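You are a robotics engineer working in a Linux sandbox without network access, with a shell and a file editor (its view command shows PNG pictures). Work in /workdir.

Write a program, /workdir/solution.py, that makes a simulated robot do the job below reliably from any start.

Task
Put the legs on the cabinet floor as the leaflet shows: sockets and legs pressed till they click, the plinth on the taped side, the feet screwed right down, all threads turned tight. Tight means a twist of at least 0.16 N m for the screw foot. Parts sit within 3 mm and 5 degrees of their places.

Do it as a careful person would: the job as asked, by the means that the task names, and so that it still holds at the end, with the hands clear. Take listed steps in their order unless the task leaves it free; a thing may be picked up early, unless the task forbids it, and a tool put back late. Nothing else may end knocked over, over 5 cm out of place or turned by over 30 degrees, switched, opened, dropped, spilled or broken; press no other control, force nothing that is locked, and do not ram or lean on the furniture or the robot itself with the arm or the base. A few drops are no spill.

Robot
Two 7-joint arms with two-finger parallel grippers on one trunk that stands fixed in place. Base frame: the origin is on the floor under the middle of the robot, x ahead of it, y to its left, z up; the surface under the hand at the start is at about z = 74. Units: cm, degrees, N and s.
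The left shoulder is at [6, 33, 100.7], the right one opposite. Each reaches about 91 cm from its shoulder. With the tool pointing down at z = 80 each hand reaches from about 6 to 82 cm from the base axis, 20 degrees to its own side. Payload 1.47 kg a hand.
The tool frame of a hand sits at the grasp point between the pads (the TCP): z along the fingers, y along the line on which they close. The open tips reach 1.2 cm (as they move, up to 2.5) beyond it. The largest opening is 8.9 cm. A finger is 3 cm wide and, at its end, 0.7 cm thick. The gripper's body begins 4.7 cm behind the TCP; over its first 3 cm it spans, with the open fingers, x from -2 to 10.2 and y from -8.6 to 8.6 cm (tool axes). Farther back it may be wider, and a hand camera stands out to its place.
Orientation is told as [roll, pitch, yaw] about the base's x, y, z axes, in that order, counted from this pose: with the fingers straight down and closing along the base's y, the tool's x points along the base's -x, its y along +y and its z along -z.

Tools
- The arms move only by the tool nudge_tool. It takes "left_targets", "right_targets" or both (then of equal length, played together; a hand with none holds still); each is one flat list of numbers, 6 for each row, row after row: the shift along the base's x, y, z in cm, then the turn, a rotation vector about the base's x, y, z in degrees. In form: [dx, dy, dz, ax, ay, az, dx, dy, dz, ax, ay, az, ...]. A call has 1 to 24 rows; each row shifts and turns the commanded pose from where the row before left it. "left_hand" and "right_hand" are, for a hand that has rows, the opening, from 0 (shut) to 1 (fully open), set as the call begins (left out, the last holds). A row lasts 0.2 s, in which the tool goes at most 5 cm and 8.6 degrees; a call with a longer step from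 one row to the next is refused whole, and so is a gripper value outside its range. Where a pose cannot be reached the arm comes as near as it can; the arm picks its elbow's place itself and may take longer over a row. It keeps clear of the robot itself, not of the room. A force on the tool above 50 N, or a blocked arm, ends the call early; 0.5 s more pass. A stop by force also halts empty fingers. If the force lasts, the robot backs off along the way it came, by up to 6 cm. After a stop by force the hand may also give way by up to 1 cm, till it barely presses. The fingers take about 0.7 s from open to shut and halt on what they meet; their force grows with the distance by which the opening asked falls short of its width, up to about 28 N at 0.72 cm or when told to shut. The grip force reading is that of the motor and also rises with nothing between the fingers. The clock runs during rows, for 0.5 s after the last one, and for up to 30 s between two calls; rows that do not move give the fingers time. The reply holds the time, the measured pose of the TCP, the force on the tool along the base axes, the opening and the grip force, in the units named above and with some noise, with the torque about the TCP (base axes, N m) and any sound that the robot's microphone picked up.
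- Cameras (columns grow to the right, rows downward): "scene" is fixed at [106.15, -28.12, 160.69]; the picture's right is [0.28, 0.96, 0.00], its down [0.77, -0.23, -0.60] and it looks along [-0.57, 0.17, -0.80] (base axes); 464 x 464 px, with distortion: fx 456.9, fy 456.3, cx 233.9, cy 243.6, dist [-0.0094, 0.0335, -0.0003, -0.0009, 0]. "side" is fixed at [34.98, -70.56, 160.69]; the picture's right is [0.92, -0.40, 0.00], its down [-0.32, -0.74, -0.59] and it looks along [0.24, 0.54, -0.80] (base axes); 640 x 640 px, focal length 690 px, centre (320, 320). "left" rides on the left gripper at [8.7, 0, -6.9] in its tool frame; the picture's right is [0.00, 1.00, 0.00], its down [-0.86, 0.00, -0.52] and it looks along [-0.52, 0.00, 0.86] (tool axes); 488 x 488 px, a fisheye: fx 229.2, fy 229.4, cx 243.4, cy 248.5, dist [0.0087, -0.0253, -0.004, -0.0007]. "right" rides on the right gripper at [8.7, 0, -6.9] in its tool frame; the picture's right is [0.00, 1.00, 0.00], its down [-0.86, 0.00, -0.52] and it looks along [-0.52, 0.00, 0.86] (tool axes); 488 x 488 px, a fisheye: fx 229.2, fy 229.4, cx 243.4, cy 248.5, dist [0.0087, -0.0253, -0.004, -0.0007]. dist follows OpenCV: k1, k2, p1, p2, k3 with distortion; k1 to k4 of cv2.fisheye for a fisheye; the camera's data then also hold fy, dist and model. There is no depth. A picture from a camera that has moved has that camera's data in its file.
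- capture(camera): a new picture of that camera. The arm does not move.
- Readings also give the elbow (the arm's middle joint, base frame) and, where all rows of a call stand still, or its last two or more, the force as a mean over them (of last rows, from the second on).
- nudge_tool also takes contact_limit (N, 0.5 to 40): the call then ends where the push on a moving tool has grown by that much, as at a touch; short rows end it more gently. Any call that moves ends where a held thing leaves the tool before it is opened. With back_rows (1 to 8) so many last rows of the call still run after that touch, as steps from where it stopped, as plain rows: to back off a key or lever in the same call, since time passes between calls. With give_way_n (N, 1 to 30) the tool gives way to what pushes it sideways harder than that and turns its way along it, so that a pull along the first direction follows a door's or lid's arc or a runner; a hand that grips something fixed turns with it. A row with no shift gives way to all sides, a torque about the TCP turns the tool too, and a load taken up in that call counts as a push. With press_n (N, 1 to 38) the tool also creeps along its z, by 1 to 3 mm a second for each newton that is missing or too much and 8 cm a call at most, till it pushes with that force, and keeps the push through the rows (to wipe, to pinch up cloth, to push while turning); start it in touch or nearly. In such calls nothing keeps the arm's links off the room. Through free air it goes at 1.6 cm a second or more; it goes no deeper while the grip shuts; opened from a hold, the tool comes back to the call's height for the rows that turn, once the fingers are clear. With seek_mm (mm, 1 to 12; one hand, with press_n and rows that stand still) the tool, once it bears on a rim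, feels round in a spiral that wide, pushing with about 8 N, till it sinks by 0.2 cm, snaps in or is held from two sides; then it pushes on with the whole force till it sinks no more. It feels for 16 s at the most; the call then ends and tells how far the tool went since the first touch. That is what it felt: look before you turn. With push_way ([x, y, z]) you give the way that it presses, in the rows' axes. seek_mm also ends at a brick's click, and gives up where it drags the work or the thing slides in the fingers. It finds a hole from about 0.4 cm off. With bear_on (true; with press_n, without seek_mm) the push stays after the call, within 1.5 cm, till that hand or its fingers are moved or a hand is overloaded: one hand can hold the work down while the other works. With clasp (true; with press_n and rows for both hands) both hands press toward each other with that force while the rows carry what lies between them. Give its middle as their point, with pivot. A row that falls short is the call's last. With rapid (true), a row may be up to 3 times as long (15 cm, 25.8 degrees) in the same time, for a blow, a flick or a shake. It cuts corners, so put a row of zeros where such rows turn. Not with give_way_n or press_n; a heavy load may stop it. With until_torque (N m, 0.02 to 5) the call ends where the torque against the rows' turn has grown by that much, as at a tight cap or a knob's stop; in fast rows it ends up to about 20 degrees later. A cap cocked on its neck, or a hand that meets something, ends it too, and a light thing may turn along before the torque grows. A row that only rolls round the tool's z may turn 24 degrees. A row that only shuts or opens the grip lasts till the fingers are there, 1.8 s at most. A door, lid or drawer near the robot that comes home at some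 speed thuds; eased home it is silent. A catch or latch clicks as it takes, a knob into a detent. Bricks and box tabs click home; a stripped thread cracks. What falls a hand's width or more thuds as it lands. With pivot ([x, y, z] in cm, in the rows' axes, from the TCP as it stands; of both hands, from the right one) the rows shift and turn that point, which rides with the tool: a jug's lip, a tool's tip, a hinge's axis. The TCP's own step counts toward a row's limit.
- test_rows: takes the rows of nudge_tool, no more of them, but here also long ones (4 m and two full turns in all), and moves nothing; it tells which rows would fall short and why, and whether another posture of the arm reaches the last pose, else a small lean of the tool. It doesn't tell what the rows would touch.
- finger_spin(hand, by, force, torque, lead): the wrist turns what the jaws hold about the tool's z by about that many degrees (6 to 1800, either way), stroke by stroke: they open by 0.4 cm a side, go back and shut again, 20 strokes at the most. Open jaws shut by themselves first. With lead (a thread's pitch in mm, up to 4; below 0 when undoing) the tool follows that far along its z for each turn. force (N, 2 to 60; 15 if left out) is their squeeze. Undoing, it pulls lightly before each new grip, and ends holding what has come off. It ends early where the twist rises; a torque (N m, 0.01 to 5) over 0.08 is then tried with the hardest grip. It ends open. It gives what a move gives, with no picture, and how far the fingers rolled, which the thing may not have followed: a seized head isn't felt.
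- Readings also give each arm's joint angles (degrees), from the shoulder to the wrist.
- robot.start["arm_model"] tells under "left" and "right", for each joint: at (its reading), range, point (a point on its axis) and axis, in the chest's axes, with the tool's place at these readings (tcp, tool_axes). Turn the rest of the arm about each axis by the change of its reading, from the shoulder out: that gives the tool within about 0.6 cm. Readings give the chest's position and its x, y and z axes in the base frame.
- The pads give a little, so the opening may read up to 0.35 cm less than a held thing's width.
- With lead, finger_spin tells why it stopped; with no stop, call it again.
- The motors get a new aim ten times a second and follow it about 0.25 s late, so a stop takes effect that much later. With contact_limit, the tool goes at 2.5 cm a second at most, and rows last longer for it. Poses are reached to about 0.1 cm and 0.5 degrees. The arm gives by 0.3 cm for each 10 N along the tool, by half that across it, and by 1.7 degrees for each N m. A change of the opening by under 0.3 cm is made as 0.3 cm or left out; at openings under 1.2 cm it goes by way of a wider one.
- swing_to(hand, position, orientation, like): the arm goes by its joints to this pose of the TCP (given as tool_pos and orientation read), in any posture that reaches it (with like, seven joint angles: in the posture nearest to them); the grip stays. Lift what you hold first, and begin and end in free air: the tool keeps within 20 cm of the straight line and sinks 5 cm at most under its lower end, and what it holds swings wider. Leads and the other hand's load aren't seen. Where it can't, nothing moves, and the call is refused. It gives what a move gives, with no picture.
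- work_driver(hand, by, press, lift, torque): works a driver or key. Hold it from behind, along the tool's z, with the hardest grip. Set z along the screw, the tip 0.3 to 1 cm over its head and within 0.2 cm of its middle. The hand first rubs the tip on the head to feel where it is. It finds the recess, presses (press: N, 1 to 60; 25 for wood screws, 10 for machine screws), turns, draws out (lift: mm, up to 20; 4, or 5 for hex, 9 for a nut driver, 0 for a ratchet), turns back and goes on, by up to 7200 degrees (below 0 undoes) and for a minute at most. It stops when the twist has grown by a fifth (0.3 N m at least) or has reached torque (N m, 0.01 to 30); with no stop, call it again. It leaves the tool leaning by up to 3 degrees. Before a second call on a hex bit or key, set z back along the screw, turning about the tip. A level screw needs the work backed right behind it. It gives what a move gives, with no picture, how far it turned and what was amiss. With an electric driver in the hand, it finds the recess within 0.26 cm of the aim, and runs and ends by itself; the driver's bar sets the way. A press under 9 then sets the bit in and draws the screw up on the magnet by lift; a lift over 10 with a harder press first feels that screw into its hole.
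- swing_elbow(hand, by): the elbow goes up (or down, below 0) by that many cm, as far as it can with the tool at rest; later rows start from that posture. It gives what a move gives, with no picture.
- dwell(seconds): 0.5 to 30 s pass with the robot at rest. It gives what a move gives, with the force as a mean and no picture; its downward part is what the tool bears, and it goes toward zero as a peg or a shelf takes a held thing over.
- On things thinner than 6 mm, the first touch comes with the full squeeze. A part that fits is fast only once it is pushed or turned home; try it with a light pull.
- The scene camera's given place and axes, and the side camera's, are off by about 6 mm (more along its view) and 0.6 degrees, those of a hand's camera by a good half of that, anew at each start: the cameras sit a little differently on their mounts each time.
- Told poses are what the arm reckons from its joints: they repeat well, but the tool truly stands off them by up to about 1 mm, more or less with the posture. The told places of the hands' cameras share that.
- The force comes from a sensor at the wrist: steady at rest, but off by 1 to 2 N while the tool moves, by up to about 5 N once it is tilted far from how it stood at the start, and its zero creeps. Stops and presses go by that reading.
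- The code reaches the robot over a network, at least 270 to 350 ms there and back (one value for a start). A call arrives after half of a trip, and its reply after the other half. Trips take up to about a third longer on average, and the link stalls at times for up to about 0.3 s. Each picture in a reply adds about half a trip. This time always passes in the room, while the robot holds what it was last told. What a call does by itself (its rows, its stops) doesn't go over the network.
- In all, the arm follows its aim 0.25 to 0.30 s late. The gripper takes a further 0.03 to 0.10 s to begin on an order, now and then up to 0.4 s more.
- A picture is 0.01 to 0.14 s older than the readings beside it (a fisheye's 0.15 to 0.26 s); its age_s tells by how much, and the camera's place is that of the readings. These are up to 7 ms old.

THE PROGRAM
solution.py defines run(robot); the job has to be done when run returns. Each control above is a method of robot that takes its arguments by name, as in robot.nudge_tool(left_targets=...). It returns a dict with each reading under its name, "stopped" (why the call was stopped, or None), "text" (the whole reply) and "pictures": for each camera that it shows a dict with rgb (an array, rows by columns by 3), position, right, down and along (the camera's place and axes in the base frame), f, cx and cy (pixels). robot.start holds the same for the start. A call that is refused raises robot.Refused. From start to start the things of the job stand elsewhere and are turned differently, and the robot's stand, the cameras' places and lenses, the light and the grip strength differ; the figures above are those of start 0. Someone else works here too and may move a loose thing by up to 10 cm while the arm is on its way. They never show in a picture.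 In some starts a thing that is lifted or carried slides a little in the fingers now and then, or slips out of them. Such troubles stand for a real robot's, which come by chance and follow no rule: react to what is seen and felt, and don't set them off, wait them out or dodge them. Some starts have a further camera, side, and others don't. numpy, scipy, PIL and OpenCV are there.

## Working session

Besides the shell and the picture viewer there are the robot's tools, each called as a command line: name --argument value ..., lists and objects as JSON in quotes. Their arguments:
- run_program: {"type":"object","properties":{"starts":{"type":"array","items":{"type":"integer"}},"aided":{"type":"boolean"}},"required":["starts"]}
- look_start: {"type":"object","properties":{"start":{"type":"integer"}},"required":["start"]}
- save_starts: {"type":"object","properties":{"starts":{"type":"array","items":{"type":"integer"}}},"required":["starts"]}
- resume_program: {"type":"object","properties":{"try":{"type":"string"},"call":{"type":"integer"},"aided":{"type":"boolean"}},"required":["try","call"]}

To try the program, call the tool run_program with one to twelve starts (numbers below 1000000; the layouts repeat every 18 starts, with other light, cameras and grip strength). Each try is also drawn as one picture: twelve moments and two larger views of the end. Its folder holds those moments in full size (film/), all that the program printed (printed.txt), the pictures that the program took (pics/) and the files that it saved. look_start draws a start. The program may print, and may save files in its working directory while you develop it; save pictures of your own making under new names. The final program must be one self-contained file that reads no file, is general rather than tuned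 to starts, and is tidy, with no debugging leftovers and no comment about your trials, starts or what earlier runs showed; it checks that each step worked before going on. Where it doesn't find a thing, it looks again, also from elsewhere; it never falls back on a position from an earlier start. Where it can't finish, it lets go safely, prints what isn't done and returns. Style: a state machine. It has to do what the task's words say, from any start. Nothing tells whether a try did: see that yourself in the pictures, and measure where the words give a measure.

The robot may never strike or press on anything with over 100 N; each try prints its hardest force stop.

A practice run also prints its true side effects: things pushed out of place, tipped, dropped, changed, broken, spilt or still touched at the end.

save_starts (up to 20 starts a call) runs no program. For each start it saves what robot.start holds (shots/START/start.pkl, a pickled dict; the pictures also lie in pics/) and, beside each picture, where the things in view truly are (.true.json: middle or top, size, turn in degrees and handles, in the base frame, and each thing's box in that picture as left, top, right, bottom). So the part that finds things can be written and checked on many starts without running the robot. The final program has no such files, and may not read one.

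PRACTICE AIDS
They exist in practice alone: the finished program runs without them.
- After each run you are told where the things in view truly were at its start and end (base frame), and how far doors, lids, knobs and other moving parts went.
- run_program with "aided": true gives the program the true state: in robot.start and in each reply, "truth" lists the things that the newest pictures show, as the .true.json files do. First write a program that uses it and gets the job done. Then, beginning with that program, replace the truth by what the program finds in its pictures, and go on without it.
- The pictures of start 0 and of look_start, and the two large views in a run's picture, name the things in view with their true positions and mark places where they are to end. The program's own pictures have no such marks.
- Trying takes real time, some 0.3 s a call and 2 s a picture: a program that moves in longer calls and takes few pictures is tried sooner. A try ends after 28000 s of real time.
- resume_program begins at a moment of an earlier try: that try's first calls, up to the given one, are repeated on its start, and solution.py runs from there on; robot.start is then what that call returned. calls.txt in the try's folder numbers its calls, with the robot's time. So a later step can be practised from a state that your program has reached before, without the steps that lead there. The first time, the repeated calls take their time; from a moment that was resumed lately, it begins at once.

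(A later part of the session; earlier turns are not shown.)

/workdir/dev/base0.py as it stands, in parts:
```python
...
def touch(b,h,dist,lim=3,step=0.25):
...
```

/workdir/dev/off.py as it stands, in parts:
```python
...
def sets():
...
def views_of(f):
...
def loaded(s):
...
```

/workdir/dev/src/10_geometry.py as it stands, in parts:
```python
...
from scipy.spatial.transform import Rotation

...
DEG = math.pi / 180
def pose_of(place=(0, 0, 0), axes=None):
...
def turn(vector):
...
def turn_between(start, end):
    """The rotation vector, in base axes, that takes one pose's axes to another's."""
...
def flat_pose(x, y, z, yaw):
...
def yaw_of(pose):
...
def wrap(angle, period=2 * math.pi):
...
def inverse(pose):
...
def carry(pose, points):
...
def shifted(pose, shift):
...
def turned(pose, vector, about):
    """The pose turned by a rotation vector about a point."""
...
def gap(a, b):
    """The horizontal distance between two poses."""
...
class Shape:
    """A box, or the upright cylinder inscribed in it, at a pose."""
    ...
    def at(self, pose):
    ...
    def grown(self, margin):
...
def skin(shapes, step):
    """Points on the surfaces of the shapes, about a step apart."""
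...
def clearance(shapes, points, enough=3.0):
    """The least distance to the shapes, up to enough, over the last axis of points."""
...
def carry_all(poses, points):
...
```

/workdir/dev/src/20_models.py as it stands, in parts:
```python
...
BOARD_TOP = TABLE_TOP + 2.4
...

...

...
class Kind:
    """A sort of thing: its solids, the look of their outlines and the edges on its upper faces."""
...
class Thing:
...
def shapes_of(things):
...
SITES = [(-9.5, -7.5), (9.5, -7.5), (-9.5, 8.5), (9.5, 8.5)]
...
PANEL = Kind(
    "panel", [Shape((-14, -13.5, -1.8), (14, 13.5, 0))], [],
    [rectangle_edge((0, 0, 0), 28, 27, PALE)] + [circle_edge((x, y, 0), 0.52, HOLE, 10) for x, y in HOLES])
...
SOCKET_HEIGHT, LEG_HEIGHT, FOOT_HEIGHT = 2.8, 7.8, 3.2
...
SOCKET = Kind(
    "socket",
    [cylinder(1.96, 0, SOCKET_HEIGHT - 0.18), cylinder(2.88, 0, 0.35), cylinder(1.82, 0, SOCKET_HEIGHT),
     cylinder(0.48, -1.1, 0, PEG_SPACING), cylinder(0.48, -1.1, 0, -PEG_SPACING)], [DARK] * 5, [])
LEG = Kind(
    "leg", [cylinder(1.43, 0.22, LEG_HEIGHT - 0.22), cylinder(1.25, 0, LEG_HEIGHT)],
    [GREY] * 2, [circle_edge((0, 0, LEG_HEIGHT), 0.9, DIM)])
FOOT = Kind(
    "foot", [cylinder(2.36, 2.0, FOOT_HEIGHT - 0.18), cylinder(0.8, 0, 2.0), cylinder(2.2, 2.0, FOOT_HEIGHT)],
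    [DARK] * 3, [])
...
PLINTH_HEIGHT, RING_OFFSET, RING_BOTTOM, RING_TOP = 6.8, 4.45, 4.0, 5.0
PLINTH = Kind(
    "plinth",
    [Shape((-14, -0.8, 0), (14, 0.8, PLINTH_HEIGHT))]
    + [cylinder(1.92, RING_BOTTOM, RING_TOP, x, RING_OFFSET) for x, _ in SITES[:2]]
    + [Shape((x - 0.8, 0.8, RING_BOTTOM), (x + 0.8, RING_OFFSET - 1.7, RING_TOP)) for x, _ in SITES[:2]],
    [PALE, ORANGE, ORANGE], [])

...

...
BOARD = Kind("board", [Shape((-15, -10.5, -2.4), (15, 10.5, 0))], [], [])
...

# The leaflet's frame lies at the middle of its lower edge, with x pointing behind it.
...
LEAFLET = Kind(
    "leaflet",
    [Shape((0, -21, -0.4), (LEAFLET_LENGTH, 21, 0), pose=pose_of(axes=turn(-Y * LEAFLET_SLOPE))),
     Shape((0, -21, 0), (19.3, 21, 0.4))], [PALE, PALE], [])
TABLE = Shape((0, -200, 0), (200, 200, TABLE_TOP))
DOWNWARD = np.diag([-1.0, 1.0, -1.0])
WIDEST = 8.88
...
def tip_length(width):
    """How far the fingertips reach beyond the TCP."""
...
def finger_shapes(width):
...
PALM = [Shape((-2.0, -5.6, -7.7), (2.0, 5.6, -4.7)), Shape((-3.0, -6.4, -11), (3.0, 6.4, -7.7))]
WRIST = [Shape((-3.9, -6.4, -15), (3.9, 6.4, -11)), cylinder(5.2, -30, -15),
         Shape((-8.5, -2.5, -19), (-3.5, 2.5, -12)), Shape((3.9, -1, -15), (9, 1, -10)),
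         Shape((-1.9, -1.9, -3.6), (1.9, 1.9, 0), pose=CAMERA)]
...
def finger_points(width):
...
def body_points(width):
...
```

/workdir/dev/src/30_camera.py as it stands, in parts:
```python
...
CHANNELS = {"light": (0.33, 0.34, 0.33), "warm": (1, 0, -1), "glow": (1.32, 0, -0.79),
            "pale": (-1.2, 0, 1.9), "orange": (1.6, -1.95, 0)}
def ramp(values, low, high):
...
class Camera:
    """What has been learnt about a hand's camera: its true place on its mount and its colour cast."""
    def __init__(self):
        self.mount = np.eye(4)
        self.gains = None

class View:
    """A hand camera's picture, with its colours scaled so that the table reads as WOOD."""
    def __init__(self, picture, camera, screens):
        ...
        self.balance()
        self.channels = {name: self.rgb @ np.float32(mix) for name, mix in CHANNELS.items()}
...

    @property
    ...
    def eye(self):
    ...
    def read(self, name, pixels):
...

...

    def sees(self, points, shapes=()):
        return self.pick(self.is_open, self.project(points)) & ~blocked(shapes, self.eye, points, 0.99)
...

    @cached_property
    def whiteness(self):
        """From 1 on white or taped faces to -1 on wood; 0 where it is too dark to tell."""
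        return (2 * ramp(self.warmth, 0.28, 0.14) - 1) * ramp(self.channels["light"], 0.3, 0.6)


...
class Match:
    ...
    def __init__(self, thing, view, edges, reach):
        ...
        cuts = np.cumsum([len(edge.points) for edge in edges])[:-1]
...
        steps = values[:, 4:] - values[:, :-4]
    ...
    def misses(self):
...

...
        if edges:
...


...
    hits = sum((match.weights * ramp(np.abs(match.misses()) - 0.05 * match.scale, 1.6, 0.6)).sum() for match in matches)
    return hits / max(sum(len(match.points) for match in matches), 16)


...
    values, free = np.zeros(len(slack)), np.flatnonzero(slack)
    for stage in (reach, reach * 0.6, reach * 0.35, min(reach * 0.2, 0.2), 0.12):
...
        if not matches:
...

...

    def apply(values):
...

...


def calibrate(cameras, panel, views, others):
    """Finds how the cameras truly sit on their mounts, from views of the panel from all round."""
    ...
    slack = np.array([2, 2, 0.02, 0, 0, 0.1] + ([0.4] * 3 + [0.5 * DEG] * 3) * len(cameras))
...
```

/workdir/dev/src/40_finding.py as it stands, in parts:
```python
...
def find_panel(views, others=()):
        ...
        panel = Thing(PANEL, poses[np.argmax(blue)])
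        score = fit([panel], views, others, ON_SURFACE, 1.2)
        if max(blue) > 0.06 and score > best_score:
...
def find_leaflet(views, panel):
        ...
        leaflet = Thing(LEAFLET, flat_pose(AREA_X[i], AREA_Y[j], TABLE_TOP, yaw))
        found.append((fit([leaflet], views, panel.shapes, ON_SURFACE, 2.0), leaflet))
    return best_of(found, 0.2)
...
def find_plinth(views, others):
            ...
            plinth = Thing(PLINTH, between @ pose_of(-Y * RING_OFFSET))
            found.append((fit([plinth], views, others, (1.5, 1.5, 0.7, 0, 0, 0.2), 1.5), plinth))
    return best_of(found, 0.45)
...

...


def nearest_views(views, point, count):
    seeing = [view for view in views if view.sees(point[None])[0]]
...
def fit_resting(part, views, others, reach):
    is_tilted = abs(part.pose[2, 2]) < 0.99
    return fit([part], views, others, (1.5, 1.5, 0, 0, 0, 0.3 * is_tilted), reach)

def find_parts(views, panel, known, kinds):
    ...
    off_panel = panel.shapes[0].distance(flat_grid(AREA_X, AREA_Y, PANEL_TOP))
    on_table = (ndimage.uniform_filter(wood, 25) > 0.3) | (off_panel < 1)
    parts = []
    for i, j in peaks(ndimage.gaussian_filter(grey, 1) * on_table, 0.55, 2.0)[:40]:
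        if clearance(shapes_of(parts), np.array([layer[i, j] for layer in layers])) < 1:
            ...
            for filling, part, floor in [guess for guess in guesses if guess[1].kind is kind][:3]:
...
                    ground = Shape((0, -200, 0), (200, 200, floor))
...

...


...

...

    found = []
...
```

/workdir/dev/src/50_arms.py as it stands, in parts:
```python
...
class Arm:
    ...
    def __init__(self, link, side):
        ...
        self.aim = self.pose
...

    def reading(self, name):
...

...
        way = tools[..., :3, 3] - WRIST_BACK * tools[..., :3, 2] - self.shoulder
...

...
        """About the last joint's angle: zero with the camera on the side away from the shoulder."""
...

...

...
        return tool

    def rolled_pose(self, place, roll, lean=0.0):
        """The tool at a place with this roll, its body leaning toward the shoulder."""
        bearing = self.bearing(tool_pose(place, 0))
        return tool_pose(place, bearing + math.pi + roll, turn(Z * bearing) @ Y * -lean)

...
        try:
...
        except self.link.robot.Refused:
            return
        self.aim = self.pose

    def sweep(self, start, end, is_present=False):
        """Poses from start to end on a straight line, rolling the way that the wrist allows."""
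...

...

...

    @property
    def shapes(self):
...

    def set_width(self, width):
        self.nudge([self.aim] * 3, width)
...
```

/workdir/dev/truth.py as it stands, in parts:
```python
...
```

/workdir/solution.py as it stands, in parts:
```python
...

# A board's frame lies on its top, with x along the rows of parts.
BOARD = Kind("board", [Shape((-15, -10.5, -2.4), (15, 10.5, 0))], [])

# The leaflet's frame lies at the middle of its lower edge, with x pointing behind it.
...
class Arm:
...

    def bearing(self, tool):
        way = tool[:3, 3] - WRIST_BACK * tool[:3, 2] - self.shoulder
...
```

```bash
cd /workdir && python - <<'E'
p='dev/src/20_models.py'
s=open(p).read()
s=s.replace('''DARK, DIM, PALE, HOLE, ORANGE = ("glow", 1), ("light", 1), ("pale", -1), ("pale", 1), ("orange", -1)''',
'''DARK, DIM, GREY = ("glow", 1), ("light", 1), ("warmth", 1)
PALE, HOLE, ORANGE = ("pale", -1), ("pale", 1), ("orange", -1)''')
s=s.replace('''[DARK] * 2, [circle_edge''','''[GREY] * 2, [circle_edge''')
s=s.replace('''# A board's frame lies on its top, with x along the rows of parts.
BOARD = Kind("board", [Shape((-15, -10.5, -2.4), (15, 10.5, 0))], [], [])
''','''# Where each kind of part belongs on the panel.
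SEAT_HEIGHTS = {SOCKET: 0.0, LEG: 0.4, FOOT: 6.55}
SEATS = {kind: [pose_of((x, y, height)) for x, y in SITES] for kind, height in SEAT_HEIGHTS.items()}
SEATS[PLINTH] = [pose_of((0, SITES[0][1] - RING_OFFSET, 0))]

# A board's frame lies on its top, with x along the rows of slots in which the parts come.
BOARD = Kind("board", [Shape((-15, -10.5, -2.4), (15, 10.5, 0))], [], [])
SLOT_DEPTHS = {SOCKET: 0.0, LEG: 1.0, FOOT: 1.7, PLINTH: 0.0}
SLOT_ROW = (-11.1, -3.7, 3.7, 11.1)
BOARD_SLOTS = ([(SOCKET, x, 4.8) for x in SLOT_ROW] + [(LEG, x, -6.0) for x in SLOT_ROW],
               [(FOOT, x, 6.2) for x in SLOT_ROW] + [(PLINTH, 0, -6.45)])
''')
open(p,'w').write(s)

p='dev/src/30_camera.py'
s=open(p).read()
s=s.replace('''        self.channels = {name: self.rgb @ np.float32(mix) for name, mix in CHANNELS.items()}
''','''        self.channels = {name: self.rgb @ np.float32(mix) for name, mix in CHANNELS.items()}
        self.warmth = self.channels["warmth"] = self.channels["warm"] / (self.channels["light"] + 0.1)
''')
s=s.replace('''    @cached_property
    def warmth(self):
        return self.channels["warm"] / (self.channels["light"] + 0.1)

''','')
s=s.replace('''    def sees(self, points, shapes=()):''','''    def profiles(self, look, lines):
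        """The values along lines that cross an edge outward.  Grey is told from white by its light alone."""
        values = self.read(look[0], lines) * look[1]
        if look is GREY:
            on_wood = values[:, len(values[0]) // 2:].max(axis=1, keepdims=True) > 0.22
            return np.where(on_wood, values, self.read("light", lines))
        return values

    def sees(self, points, shapes=()):''')
s=s.replace('''        values = np.concatenate([view.read(edge.look[0], part) * edge.look[1]
                                 for edge, part in zip(edges, np.split(lines, cuts))])''','''        values = np.concatenate([view.profiles(edge.look, part) for edge, part in zip(edges, np.split(lines, cuts))])''')
a=s.index('def matches_of'); b=s.index('    values, free = np.zeros')
s=s[:a]+'''def matches_of(things, views, others, reach):
    matches = []
    for thing, view in itertools.product(things, views):
        edges = edges_in_view(thing, view, list(others) + shapes_of(t for t in things if t is not thing))
        if edges:
            matches.append(Match(thing, view, edges, reach))
    return matches


def agreement(things, views, others=()):
    """The share of the things' edges that the views show where they should be."""
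    matches = matches_of(things, views, others, 0.2)
    hits = sum((match.weights * ramp(np.abs(match.misses()) - 0.05 * match.scale, 1.6, 0.6)).sum() for match in matches)
    return hits / max(sum(len(match.points) for match in matches), 16)


def adjust(apply, slack, things, views, others, reach):
    """Finds the values for apply, of about the size of slack, that lay the things' edges on the views' edges."""
'''+s[b:]
s=s.replace("matches = matches_of(thing, views, others, stage)","matches = matches_of(things, views, others, stage)")
a=s.index('def fit(thing'); b=s.index('def calibrate')
s=s[:a]+'''def fit(things, views, others, slack, reach=1.0, axes=np.eye(3)):
    """Moves the things as one onto their edges in the views, along and about the axes.  Gives the agreement."""
    starts, middle = [thing.pose for thing in things], things[0].middle

    def apply(values):
        motion = moved(np.eye(4), values, middle, axes)
        for thing, start in zip(things, starts):
            thing.pose = motion @ start

    adjust(apply, np.array(slack, float), things, views, others, reach)
    return agreement(things, views, others)


'''+s[b:]
s=s.replace("adjust(apply, slack, panel, views, others, 1.2)","adjust(apply, slack, [panel], views, others, 1.2)")
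open(p,'w').write(s)

p='dev/src/40_finding.py'
s=open(p).read()
s=s.replace("fit(panel, views","fit([panel], views").replace("fit(leaflet, views","fit([leaflet], views").replace("fit(plinth, views","fit([plinth], views").replace("fit(part, views","fit([part], views")
s=s.replace("SLOT_DEPTHS = {SOCKET: 0.0, LEG: 1.0, FOOT: 1.7}\n","")
s=s.replace("[Rest(kind, pose_of(-Z * depth), np.zeros(1), True) for kind, depth in SLOT_DEPTHS.items()]","[Rest(kind, pose_of(-Z * SLOT_DEPTHS[kind]), np.zeros(1), True) for kind in (SOCKET, LEG, FOOT)]")
s=s.replace("if filling > max(0.2, guesses[0][0] - 0.25):","if filling > max(0.35, guesses[0][0] - 0.25):")
s=s.replace("                    DEBUG.append((AREA_X[i], AREA_Y[j], round(filling, 2), round(found[-1][0] - filling, 2), part))\n","").replace("DEBUG = []\n","")
s=s.replace("* on_table, 0.5, 2.0)[:40]","* on_table, 0.55, 2.0)[:40]").replace("ndimage.uniform_filter(wood, 25) > 0.25","ndimage.uniform_filter(wood, 25) > 0.3")
s+='''

def is_in_slot(part):
    return part.pose[2, 2] > 0.99 and abs(part.pose[2, 3] + SLOT_DEPTHS[part.kind] - BOARD_TOP) < 0.3


def find_board(slots, parts, before):
    """The board's pose that puts most of these parts into slots and, of such, lies nearest to its pose before."""
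    pairs = [(np.array((x, y, 0.0)), np.r_[part.pose[:2, 3], BOARD_TOP])
             for kind, x, y in slots for part in parts if part.kind is kind and is_in_slot(part)]
    if not pairs:
        return before
    own, seen = map(np.array, zip(*pairs))

    def laid(chosen):
        spokes, rays = own[chosen] - own[chosen].mean(axis=0), seen[chosen] - seen[chosen].mean(axis=0)
        yaw = math.atan2(np.cross(spokes, rays)[:, 2].sum(), (spokes * rays).sum())
        axes = before.pose[:3, :3] if before and len(spokes) == 1 else turn(Z * yaw)
        return pose_of(seen[chosen].mean(axis=0) - axes @ own[chosen].mean(axis=0), axes)

    found = []
    for chosen in itertools.combinations_with_replacement(range(len(pairs)), 2):
        fitting = np.linalg.norm(carry(laid(sorted(set(chosen))), own) - seen, axis=1) < 0.7
        if fitting[list(chosen)].all():
            pose = laid(fitting)
            shift = gap(pose, before.pose) + 10 * np.linalg.norm(turn_between(pose, before.pose)) if before else 0
            found.append((fitting.sum() - shift / 100, Thing(BOARD, pose)))
    return best_of(found, 0.5)
'''
open(p,'w').write(s)

p='dev/src/50_arms.py'
s=open(p).read()
s=s.replace("        self.mount = np.eye(4)\n","        self.camera = Camera()\n")
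a=s.index('    def bearing(self, tool):'); b=s.index('    def sweep(')
s=s[:a]+'''    def bearing(self, tools):
        way = tools[..., :3, 3] - WRIST_BACK * tools[..., :3, 2] - self.shoulder
        return np.arctan2(way[..., 1], way[..., 0])

    def roll(self, tools):
        """About the last joint's angle: zero with the camera on the side away from the shoulder."""
        camera, up = tools[..., :3, 0], -tools[..., :3, 2]
        level = camera - camera[..., 2:] / np.maximum(1 + up[..., 2:], 1e-6) * (up + Z)
        return wrap(np.arctan2(level[..., 1], level[..., 0]) - self.bearing(tools))

    def strain(self, tools):
        """How awkward these tool poses are for the arm; infinite for those that it cannot take."""
        stretch = np.maximum(self.stretch(tools), self.stretch(tools + np.outer(np.eye(4)[2], np.eye(4)[3]) * 4))
        lean = np.arccos(np.clip(-tools[..., 2, 2], -1, 1)) / DEG
        bearing, roll = self.bearing(tools), np.abs(self.roll(tools)) / DEG
        aside = np.abs(tools[..., 1, 2] * np.cos(bearing) - tools[..., 0, 2] * np.sin(bearing))
        strain = (lean / 25) ** 2 + (np.maximum(stretch - 60, 0) / 3) ** 2 + (roll / 150) ** 4 + (1.5 * aside) ** 2
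        return np.where((stretch < FULL_STRETCH - 0.8) & (lean < 56) & (roll < 145 - 35 * aside), strain, np.inf)

    def within_reach(self, tool, margin=0.5):
        """The pose, drawn toward the shoulder as far as need be."""
        while self.stretch(tool) > FULL_STRETCH - margin:
            tool = shifted(tool, turn(Z * self.bearing(tool)) @ X * -0.2)
        return tool

    def rolled_pose(self, place, roll, lean=0.0):
        """The tool at a place with this roll, its body leaning toward the shoulder."""
        bearing = self.bearing(tool_pose(place, 0))
        return tool_pose(place, bearing + math.pi + roll, turn(Z * bearing) @ Y * -lean)

    def regain_posture(self):
        """Swings the elbow up and outward, where the joints are far from their limits; the tool stays."""
        angles = Rotation.from_matrix(self.aim[:3, :3] @ DOWNWARD).as_euler("xyz", degrees=True)
        last = self.outward * self.roll(self.aim) / DEG + 20
        try:
            self.link.call("swing_to", hand=self.side, position=self.aim[:3, 3].tolist(), orientation=angles.tolist(),
                           like=[-75.0, 25.0, 50.0, 115.0, -20.0, 80.0, float(last)])
        except self.link.robot.Refused:
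            return
        self.aim = self.pose

'''+s[b:]
s=s.replace('''    def set_width(self, width):''','''    def picture(self, screens):
        """A view taken at rest; the own gripper and the screens hide part of it."""
        self.link.call("dwell", seconds=0.5)
        return self.view_of(self.link.call("capture", camera=self.side), screens)

    def view_of(self, reply, screens):
        own = [shape.at(self.pose) for shape in finger_shapes(self.width) + PALM]
        return View(reply["pictures"][self.side], self.camera, own + screens)

    @property
    def shapes(self):
        return [shape.at(self.pose) for shape in finger_shapes(self.width) + PALM + WRIST]

    def set_width(self, width):''')
open(p,'w').write(s)
E
cat > dev/src/60_planning.py <<'E'
# --------------------------------------------------------------------------
# Grasps and ways
# --------------------------------------------------------------------------

HOVER = 5.0


@dataclass(eq=False)
class Grasp:
    """The tool's pose in a part's frame, the width that is held and the opening before and after."""
    tool: np.ndarray
    width: float
    opening: float
    cost: float = 0.0

    @cached_property
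    def fingers(self):
        return np.concatenate([finger_points(self.opening), finger_points(self.width)])


def side_grasp(width, play, lean, lowest, corner=None, yaw=0, cost=0.0):
    """A grasp across a part's axis, leaning about the closing line.

    The pads' lowest corner is at the height lowest and that far from the axis.
    With a lean above zero the camera is on the high side.
    """
    lean *= DEG
    axes, side = turn(Y * lean) @ DOWNWARD, math.copysign(1, lean)
    if corner is None:
        corner = max(0.7, 1.5 * math.cos(lean) - 1.3 * abs(math.sin(lean)))
    tips = np.array((side * corner, 0, lowest)) + 1.5 * side * axes[:, 0]
    tool = flat_pose(0, 0, 0, yaw * DEG) @ pose_of(tips - tip_length(width) * axes[:, 2], axes)
    return Grasp(tool, width, width + play, cost + (lean / (35 * DEG)) ** 2)


def end_grasp(depth, side):
    """A grasp on a leg's two end faces."""
    axes = np.array([-side * Y, side * Z, X]).T
    axes[:, 0] = np.cross(axes[:, 1], axes[:, 2])
    return Grasp(pose_of((depth - tip_length(LEG_HEIGHT), 0, LEG_HEIGHT / 2), axes), LEG_HEIGHT, WIDEST, 3 - depth)


LEANS = (0, 10, 15, 20, 25, 30, 35, 40, -10, -20, -30, -40)
GRASPS = {
    SOCKET: [side_grasp(3.92, 1.9, lean, 0.65, yaw=yaw) for lean in LEANS for yaw in (0, 90)],
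    LEG: [side_grasp(2.84, 2.2, lean, 4.6) for lean in LEANS]
    + [side_grasp(2.84, 2.2, lean, 4.2, 3 * math.cos(lean * DEG) - 1.15, cost=0.5) for lean in (-36, -42, -50, 45, 60)]
    + [side_grasp(2.84, 2.2, 90, 2.4, -1.1, cost=-4)]
    + [end_grasp(depth, side) for depth in (0.9, 0.45) for side in (1, -1)],
    FOOT: [side_grasp(4.76, 1.6, lean, lowest, cost=0.3 * lowest) for lean in LEANS + (50, -50) for lowest in (1.2, 1.95)],
    PLINTH: [side_grasp(1.52, 2.6, lean, 3.7, yaw=yaw) for lean in (0, 10, -10, 20, -20) for yaw in (0, 180)],
}
SYMMETRIES = {kind: np.array([flat_pose(0, 0, 0, index * 2 * math.pi / count) for index in range(count)])
              for kind, count in ((SOCKET, 2), (LEG, 36), (FOOT, 36), (PLINTH, 1))}


def obstacles_of(things):
    """The things' shapes, grown by how far the gripper is to keep off them, and the table."""
    margins = {PANEL: 0.0, BOARD: np.array((0.3, 0.3, 0)), LEAFLET: 1.2}
    return [TABLE] + [shape.grown(margins.get(thing.kind, 0.25)) for thing in things for shape in thing.shapes]


def crowding(tools, grasp, obstacles):
    """A cost for each tool pose that brings the gripper near the obstacles; infinite if it would touch."""
    fingers = clearance(obstacles, carry_all(tools, grasp.fingers), 0.6)
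    body = clearance(obstacles, carry_all(tools, body_points(grasp.opening)), 2.0)
    return np.where((fingers > 0.12) & (body > 0.6), 1.5 * (0.6 - fingers) + (2.0 - body), np.inf)


class Spot:
    """A place of a part, with the ways in which the arms could hold it there."""

    def __init__(self, part, obstacles, failures, site=None):
        self.part, self.obstacles, self.failures, self.site = part, obstacles, failures, site
        grasps = np.array([grasp.tool for grasp in GRASPS[part.kind]])
        self.tools = part.pose @ SYMMETRIES[part.kind][None] @ grasps[:, None]
        self.strains, self.holds = {}, {}

    def strain(self, arm):
        """The arm's strain for each grasp and turn, raised near the poses that have failed."""
        if arm not in self.strains:
            strain = arm.strain(self.tools)
            for failed in (tool for who, tool in self.failures if who is arm):
                likeness = (self.tools[..., :3, :3] * failed[:3, :3]).sum(axis=(-1, -2))
                is_near = np.linalg.norm(self.tools[..., :3, 3] - failed[:3, 3], axis=-1) < 3
                strain = strain + 6 * is_near * ramp(likeness, 2.85, 3.0)
            self.strains[arm] = strain
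        return self.strains[arm]

    def hold(self, arm, index):
        """The cost and the tool pose of the best turn of this grasp."""
        if (arm, index) not in self.holds:
            costs, tools = self.strain(arm)[index].copy(), self.tools[index]
            able, grasp = np.isfinite(costs), GRASPS[self.part.kind][index]
            if able.any():
                above = tools[able] + np.outer(np.eye(4)[2], np.eye(4)[3]) * HOVER
                costs[able] += np.maximum(crowding(tools[able], grasp, self.obstacles),
                                          crowding(above, grasp, self.obstacles))
            self.holds[arm, index] = costs.min(), tools[np.argmin(costs)]
        return self.holds[arm, index]


@dataclass(eq=False)
class Move:
    """One arm takes a part at one spot and leaves it at another."""
    cost: float
    arm: Arm = None
    grasp: Grasp = None
    start: Spot = None
    end: Spot = None
    pick: np.ndarray = None
    place: np.ndarray = None


def cheapest_move(arms, start, end, limit=np.inf):
    grasps, best = GRASPS[start.part.kind], Move(limit)
    bounds = [(start.strain(arm)[index].min() + end.strain(arm)[index].min() + grasp.cost, arm, index)
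              for arm in arms for index, grasp in enumerate(grasps)]
    for bound, arm, index in sorted(bounds, key=lambda entry: entry[0]):
        if bound >= best.cost:
            break
        cost, pick = start.hold(arm, index)
        if cost < best.cost:
            more, place = end.hold(arm, index)
            if cost + more + grasps[index].cost < best.cost:
                best = Move(cost + more + grasps[index].cost, arm, grasps[index], start, end, pick, place)
    return best if best.arm else Move(np.inf)


def cheapest_chain(arms, start, end, stops, extra=6.0):
    """The cost of getting a part from start to end, by way of a stop if that is better, and the first move."""
    first = cheapest_move(arms, start, end)
    total = first.cost
    for stop in stops if total > extra + 3 else ():
        second = cheapest_move(arms, stop, end, total - extra)
        if second.arm:
            move = cheapest_move(arms, start, stop, total - extra - second.cost)
            if move.arm:
                total, first = move.cost + second.cost + extra, move
    return total, first


def route(arm, start, goal, obstacles, width, load=None, is_present=True):
    """Tool poses from start to goal: up, across as low as is free, and down.

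    The load is the points of what the hand holds, in the tool's frame.
    """
    points = np.concatenate([finger_points(width), body_points(width)] + ([] if load is None else [load]))
    lowest = max(start[2, 3], goal[2, 3])
    for height in np.arange(lowest, max(lowest, 112) + 0.1, 1.5):
        for bulge in (0, 5, 10):
            up, over = (shifted(pose, Z * (height - pose[2, 3])) for pose in (start, goal))
            across = [up] + arm.sweep(up, over, is_present)
            bends = np.sin(np.linspace(0, math.pi, len(across))) * min(bulge, len(across) / 2)
            across = [arm.within_reach(shifted(pose, -X * bend)) for pose, bend in zip(across, bends)]
            ends = [min(1.2, clearance(obstacles, carry(pose, points)) - 0.05) for pose in (start, goal)]
            needs = np.full(len(across), 1.2)
            needs[[0, -1]] = ends
            if (clearance(obstacles, carry_all(np.array(across), points), 1.3) >= needs).all():
                return paced([start] + across + [goal])
    raise Trouble(f"no free way for the {arm.side} arm")


def paced(poses):
    """The poses after the first, with more between them where a step is too long for a row."""
    rows = []
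    for start, end in zip(poses, poses[1:]):
        shift, spin = end[:3, 3] - start[:3, 3], turn_between(start, end)
        count = math.ceil(max(np.linalg.norm(shift) / 3.6, np.linalg.norm(spin) / (8.3 * DEG)) - 1e-4)
        rows += [pose_of(start[:3, 3] + shift * part, turn(spin * part) @ start[:3, :3])
                 for part in np.arange(1, count + 1) / max(count, 1)]
    return rows or poses[-1:]
E
cat > dev/src/70_bench.py <<'E'
# --------------------------------------------------------------------------
# What is known about the bench
# --------------------------------------------------------------------------

ORDER = (SOCKET, LEG, PLINTH, FOOT)
THREAD_PITCH, THREAD_LENGTH = 0.2, 1.2


class Bench:
    """The things on the table: the panel with what is fitted to it, the loose parts and the rest."""

    def __init__(self):
        self.panel = self.leaflet = None
        self.boards = [None, None]
        self.loose = []
        self.fitted = {}
        self.tight = set()

    @property
    def assembly(self):
        return [self.panel] + list(self.fitted.values())

    @property
    def things(self):
        return [thing for thing in self.assembly + [self.leaflet] + self.boards + self.loose if thing]

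    def apart_from(self, *things):
        return [thing for thing in self.things if thing not in things]

    def open_sites(self, kind):
        return [site for site in range(len(SEATS[kind])) if (kind, site) not in self.fitted]

    def seat(self, kind, site):
        return self.panel.pose @ SEATS[kind][site]

    def rest_on(self, kind, site):
        """Where a part is left on its site; a foot stands on its thread until it is turned."""
        return shifted(self.seat(kind, site), Z * THREAD_LENGTH * (kind is FOOT))

    def move_panel(self, pose):
        motion = pose @ inverse(self.panel.pose)
        for thing in self.assembly:
            thing.pose = motion @ thing.pose

    def track_panel(self, views, reach=1.0):
        """Fits the assembly to the views.  Tells whether it is near where it was."""
        before = self.panel.pose
        others = shapes_of(self.apart_from(*self.assembly))
        if fit(self.assembly, views, others, ON_SURFACE, reach) > 0.55:
            return True
        self.move_panel(before)
        return False

    def refind_panel(self, views):
        if self.track_panel(views):
            return True
        found = find_panel(views)
        if found:
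            self.move_panel(found.pose)
        return bool(found) and self.track_panel(views)

    def take_stock(self, views):
        """Finds the loose parts and their boards anew."""
        self.loose = []
        known = self.assembly + [self.leaflet] * bool(self.leaflet)
        if self.open_sites(PLINTH):
            self.loose += filter(None, [find_plinth(views, shapes_of(known))])
        kinds = [kind for kind in (SOCKET, LEG, FOOT) if self.open_sites(kind)]
        self.loose += find_parts(views, self.panel, known + self.loose, kinds)
        self.boards = [find_board(slots, self.loose, board) for slots, board in zip(BOARD_SLOTS, self.boards)]
        for part in self.loose:
            if part.kind is SOCKET and is_in_slot(part):
                part.pose = flat_pose(*part.pose[:3, 3], yaw_of(self.boards[0].pose) + 90 * DEG)

    def missing(self):
        return [kind for kind in ORDER if sum(part.kind is kind for part in self.loose) < len(self.open_sites(kind))]

    def stops(self, kind, obstacles, failures):
        """Free spots on the panel where a part can be set down to be taken anew."""
        stops = []
        for rest, place in itertools.product(STOP_RESTS.get(kind, ()), ((0, 0.5), (-4, 0.5), (4, 0.5), (0, 5), (0, -4))):
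            for yaw in np.arange(0, 360, 20 if len(rest.yaws) > 1 else 360) * DEG:
                part = Thing(kind, self.panel.pose @ flat_pose(*place, 0, yaw) @ rest.pose)
                if clearance(obstacles, skin(part.shapes[:2], 1.5) + Z * 0.7) > 0.6:
                    stops.append(Spot(part, obstacles, failures))
        return stops

    def next_move(self, arms, kind, failures):
        """The move to make now, so that all parts of this kind get to their sites with the least strain."""
        parts, sites = [part for part in self.loose if part.kind is kind], self.open_sites(kind)
        costs, moves = np.zeros((len(parts), len(sites))), {}
        for row, part in enumerate(parts):
            obstacles = obstacles_of(self.apart_from(part))
            start, stops = Spot(part, obstacles, failures), self.stops(kind, obstacles, failures)
            for column, site in enumerate(sites):
                end = Spot(Thing(kind, self.rest_on(kind, site)), obstacles, failures, site)
                costs[row, column], moves[row, column] = cheapest_chain(
                    arms, start, end, () if is_in_slot(part) and len(parts) > 1 else stops)
        pairs = [pair for pair in zip(*linear_sum_assignment(np.minimum(costs, 100))) if moves[pair].arm]
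        return max((moves[pair] for pair in pairs), default=None,
                   key=lambda move: (not is_in_slot(move.start.part), move.cost))
E
sed -i 's/^from scipy.spatial.transform/from scipy.optimize import linear_sum_assignment\nfrom scipy.spatial.transform/' dev/src/10_geometry.py
python - <<'E'
p='/workdir/dev/src/40_finding.py'
s=open(p).read()
a=s.index('LYING_LEG = resting'); b=s.index('def nearest_views')
s=s[:a]+'''STOP_RESTS = {SOCKET: [resting(SOCKET, 24, 24, 90)], LEG: [resting(LEG, 0), resting(LEG, 90, 12)],
              FOOT: [resting(FOOT, 50, 24)]}
RESTS = ([Rest(kind, pose_of(-Z * SLOT_DEPTHS[kind]), np.zeros(1), True) for kind in STOP_RESTS]
         + [resting(SOCKET, 110, 24), resting(SOCKET, 180), resting(FOOT, 0), resting(FOOT, 180)]
         + sum(STOP_RESTS.values(), []))


'''+s[b:]
open(p,'w').write(s)
E
dev/build.sh -n; cd dev; sed -i 's/matches_of(t,\[v\]/matches_of([t],[v]/' off.py; cat > t2.py <<'E'
from off import *
import time
out={}
for s,f in sets():
    V,cams=views_of(f); B=Bench()
    B.panel=P=find_panel(V[:2]); cal=[v for v in V if v.tag!='zone']
    calibrate(list(cams.values()),P,cal,[])
    B.leaflet=find_leaflet(cal,P); t=time.time()
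    B.take_stock(V)
    T=truth(s); line=''
    for p in B.loose[1:]:
        c=carry(p.pose,{SOCKET:(0,0,0.85),LEG:(0,0,3.9),FOOT:(0,0,1.6)}[p.kind])
        tt=min((t for t in T if p.kind.name in t['name'].split()[-1]),key=lambda t:math.dist(t['centre'],c))
        e=c-tt['centre']; a=agreement([p],nearest_views(V,p.middle,6),shapes_of(B.apart_from(p)))
        if np.linalg.norm(e)>0.3 or tt['tilt'] or a<0.85: line+=' %s%.2f/%.2f'%(p.kind.name[0],np.linalg.norm(e),a)
        if np.linalg.norm(e)>0.4 or tt['tilt']: line+='<%.0f,%d>'%(yaw_of(p.pose@pose_of(axes=turn(Z*90*DEG)))/DEG-90,tt['yaw'])
    be=[min(math.dist(t['centre'][:2],b.pose[:2,3]) for t in T if t['name'] in('leg board','foot board')) for b in B.boards]
    print(s,'%.1fs'%(time.time()-t),len(B.loose),[k.name for k in B.missing()],np.round(be,2),line)
    out[s]=([c.mount for c in cams.values()],[(t.kind.name,t.pose) for t in B.things])
pickle.dump(out,open('/workdir/dev/v/found.pkl','wb'))
E
python t2.py
```

```text
2 22.4s 13 [] [0.08 0.02]  l0.07/0.89<75,-15> l0.11/0.81 l0.13/0.84
4 22.6s 13 [] [0.14 0.05]  l0.18/0.95<58,63>
5 22.0s 13 [] [0.18 0.3 ]  f0.34/0.98 l0.20/0.95<72,-18> l0.06/0.85
8 20.5s 13 [] [0.12 0.14]  l0.16/0.89<15,17> l0.11/0.82 l0.07/0.81 l0.08/0.81
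9 20.6s 13 [] [0.14 0.04]  l0.15/0.76<-267,2> l0.18/0.81 f0.12/0.94<6,-158>
10 22.5s 13 [] [0.04 0.07]  l0.10/0.94<86,-4>
11 22.4s 13 [] [0.08 0.16]  l0.06/0.82 l0.05/0.78
17 22.2s 13 [] [0.1  0.08]  l0.13/0.88<-269,1> f0.11/0.89<-175,23> l0.11/0.81 l0.09/0.77
32 20.8s 13 [] [0.04 0.09]  l0.12/0.81<-194,76>
49 21.5s 13 [] [0.05 0.11]  l0.12/0.84<76,-14> l0.11/0.80 l0.06/0.84
```

```bash
cd /workdir/dev
cat > t6.py <<'E'
from off import *
import cProfile,pstats
V,th=loaded(4); B=Bench(); B.panel=th[0]; B.leaflet=th[1]
cProfile.run('B.take_stock(V)','/tmp/prof'); pstats.Stats('/tmp/prof').sort_stats('cumtime').print_stats(16)
E
python t6.py | cut -c1-130 | tail -22
```

```text
   Ordered by: cumulative time
   List reduced from 315 to 16 due to restriction <16>

   ncalls  tottime  percall  cumtime  percall filename:lineno(function)
        1    0.000    0.000   27.242   27.242 {built-in method builtins.exec}
        1    0.000    0.000   27.241   27.241 <string>:1(<module>)
        1    0.001    0.001   27.241   27.241 /workdir/dev/sol.py:1257(take_stock)
        1    0.011    0.011   26.344   26.344 /workdir/dev/sol.py:781(find_parts)
       65    0.001    0.000   16.903    0.260 /workdir/dev/sol.py:582(fit)
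       63    0.001    0.000   16.244    0.258 /workdir/dev/sol.py:776(fit_resting)
      390    0.041    0.000   16.216    0.042 /workdir/dev/sol.py:536(matches_of)
     2478    0.214    0.000   14.428    0.006 /workdir/dev/sol.py:490(edges_in_view)
       65    0.060    0.001   14.177    0.218 /workdir/dev/sol.py:552(adjust)
    18984    0.345    0.000   10.900    0.001 /workdir/dev/sol.py:140(blocked)
   288228    7.341    0.000   10.543    0.000 /workdir/dev/sol.py:119(blocks)
    10002    0.036    0.000    9.855    0.001 /workdir/dev/sol.py:436(sees)
       40    0.130    0.003    8.677    0.217 /workdir/dev/sol.py:734(guesses_at)
     1520    4.851    0.003    6.615    0.004 /workdir/dev/sol.py:741(filled)
       65    0.001    0.000    2.724    0.042 /workdir/dev/sol.py:545(agreement)
    25707    1.021    0.000    2.629    0.000 /workdir/dev/sol.py:387(project)
```

```bash
cd /workdir; ls; ls dev dev/src; wc -l dev/src/*.py
```

```text
dev
pics
runs
shots
solution.py
start0
dev:
base0.py
build.sh
cam0.py
e1.py
e2.py
e3.py
e4.py
lg.py
mont.py
off.py
sol.py
src
t1.py
t2.py
t3.py
t4.py
t5.py
t6.py
truth.py
truth.txt
v
x1.py

dev/src:
10_geometry.py
20_models.py
30_camera.py
40_finding.py
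50_arms.py
60_planning.py
70_bench.py
  176 dev/src/10_geometry.py
  150 dev/src/20_models.py
  275 dev/src/30_camera.py
  233 dev/src/40_finding.py
  177 dev/src/50_arms.py
  172 dev/src/60_planning.py
  101 dev/src/70_bench.py
 1284 total
```

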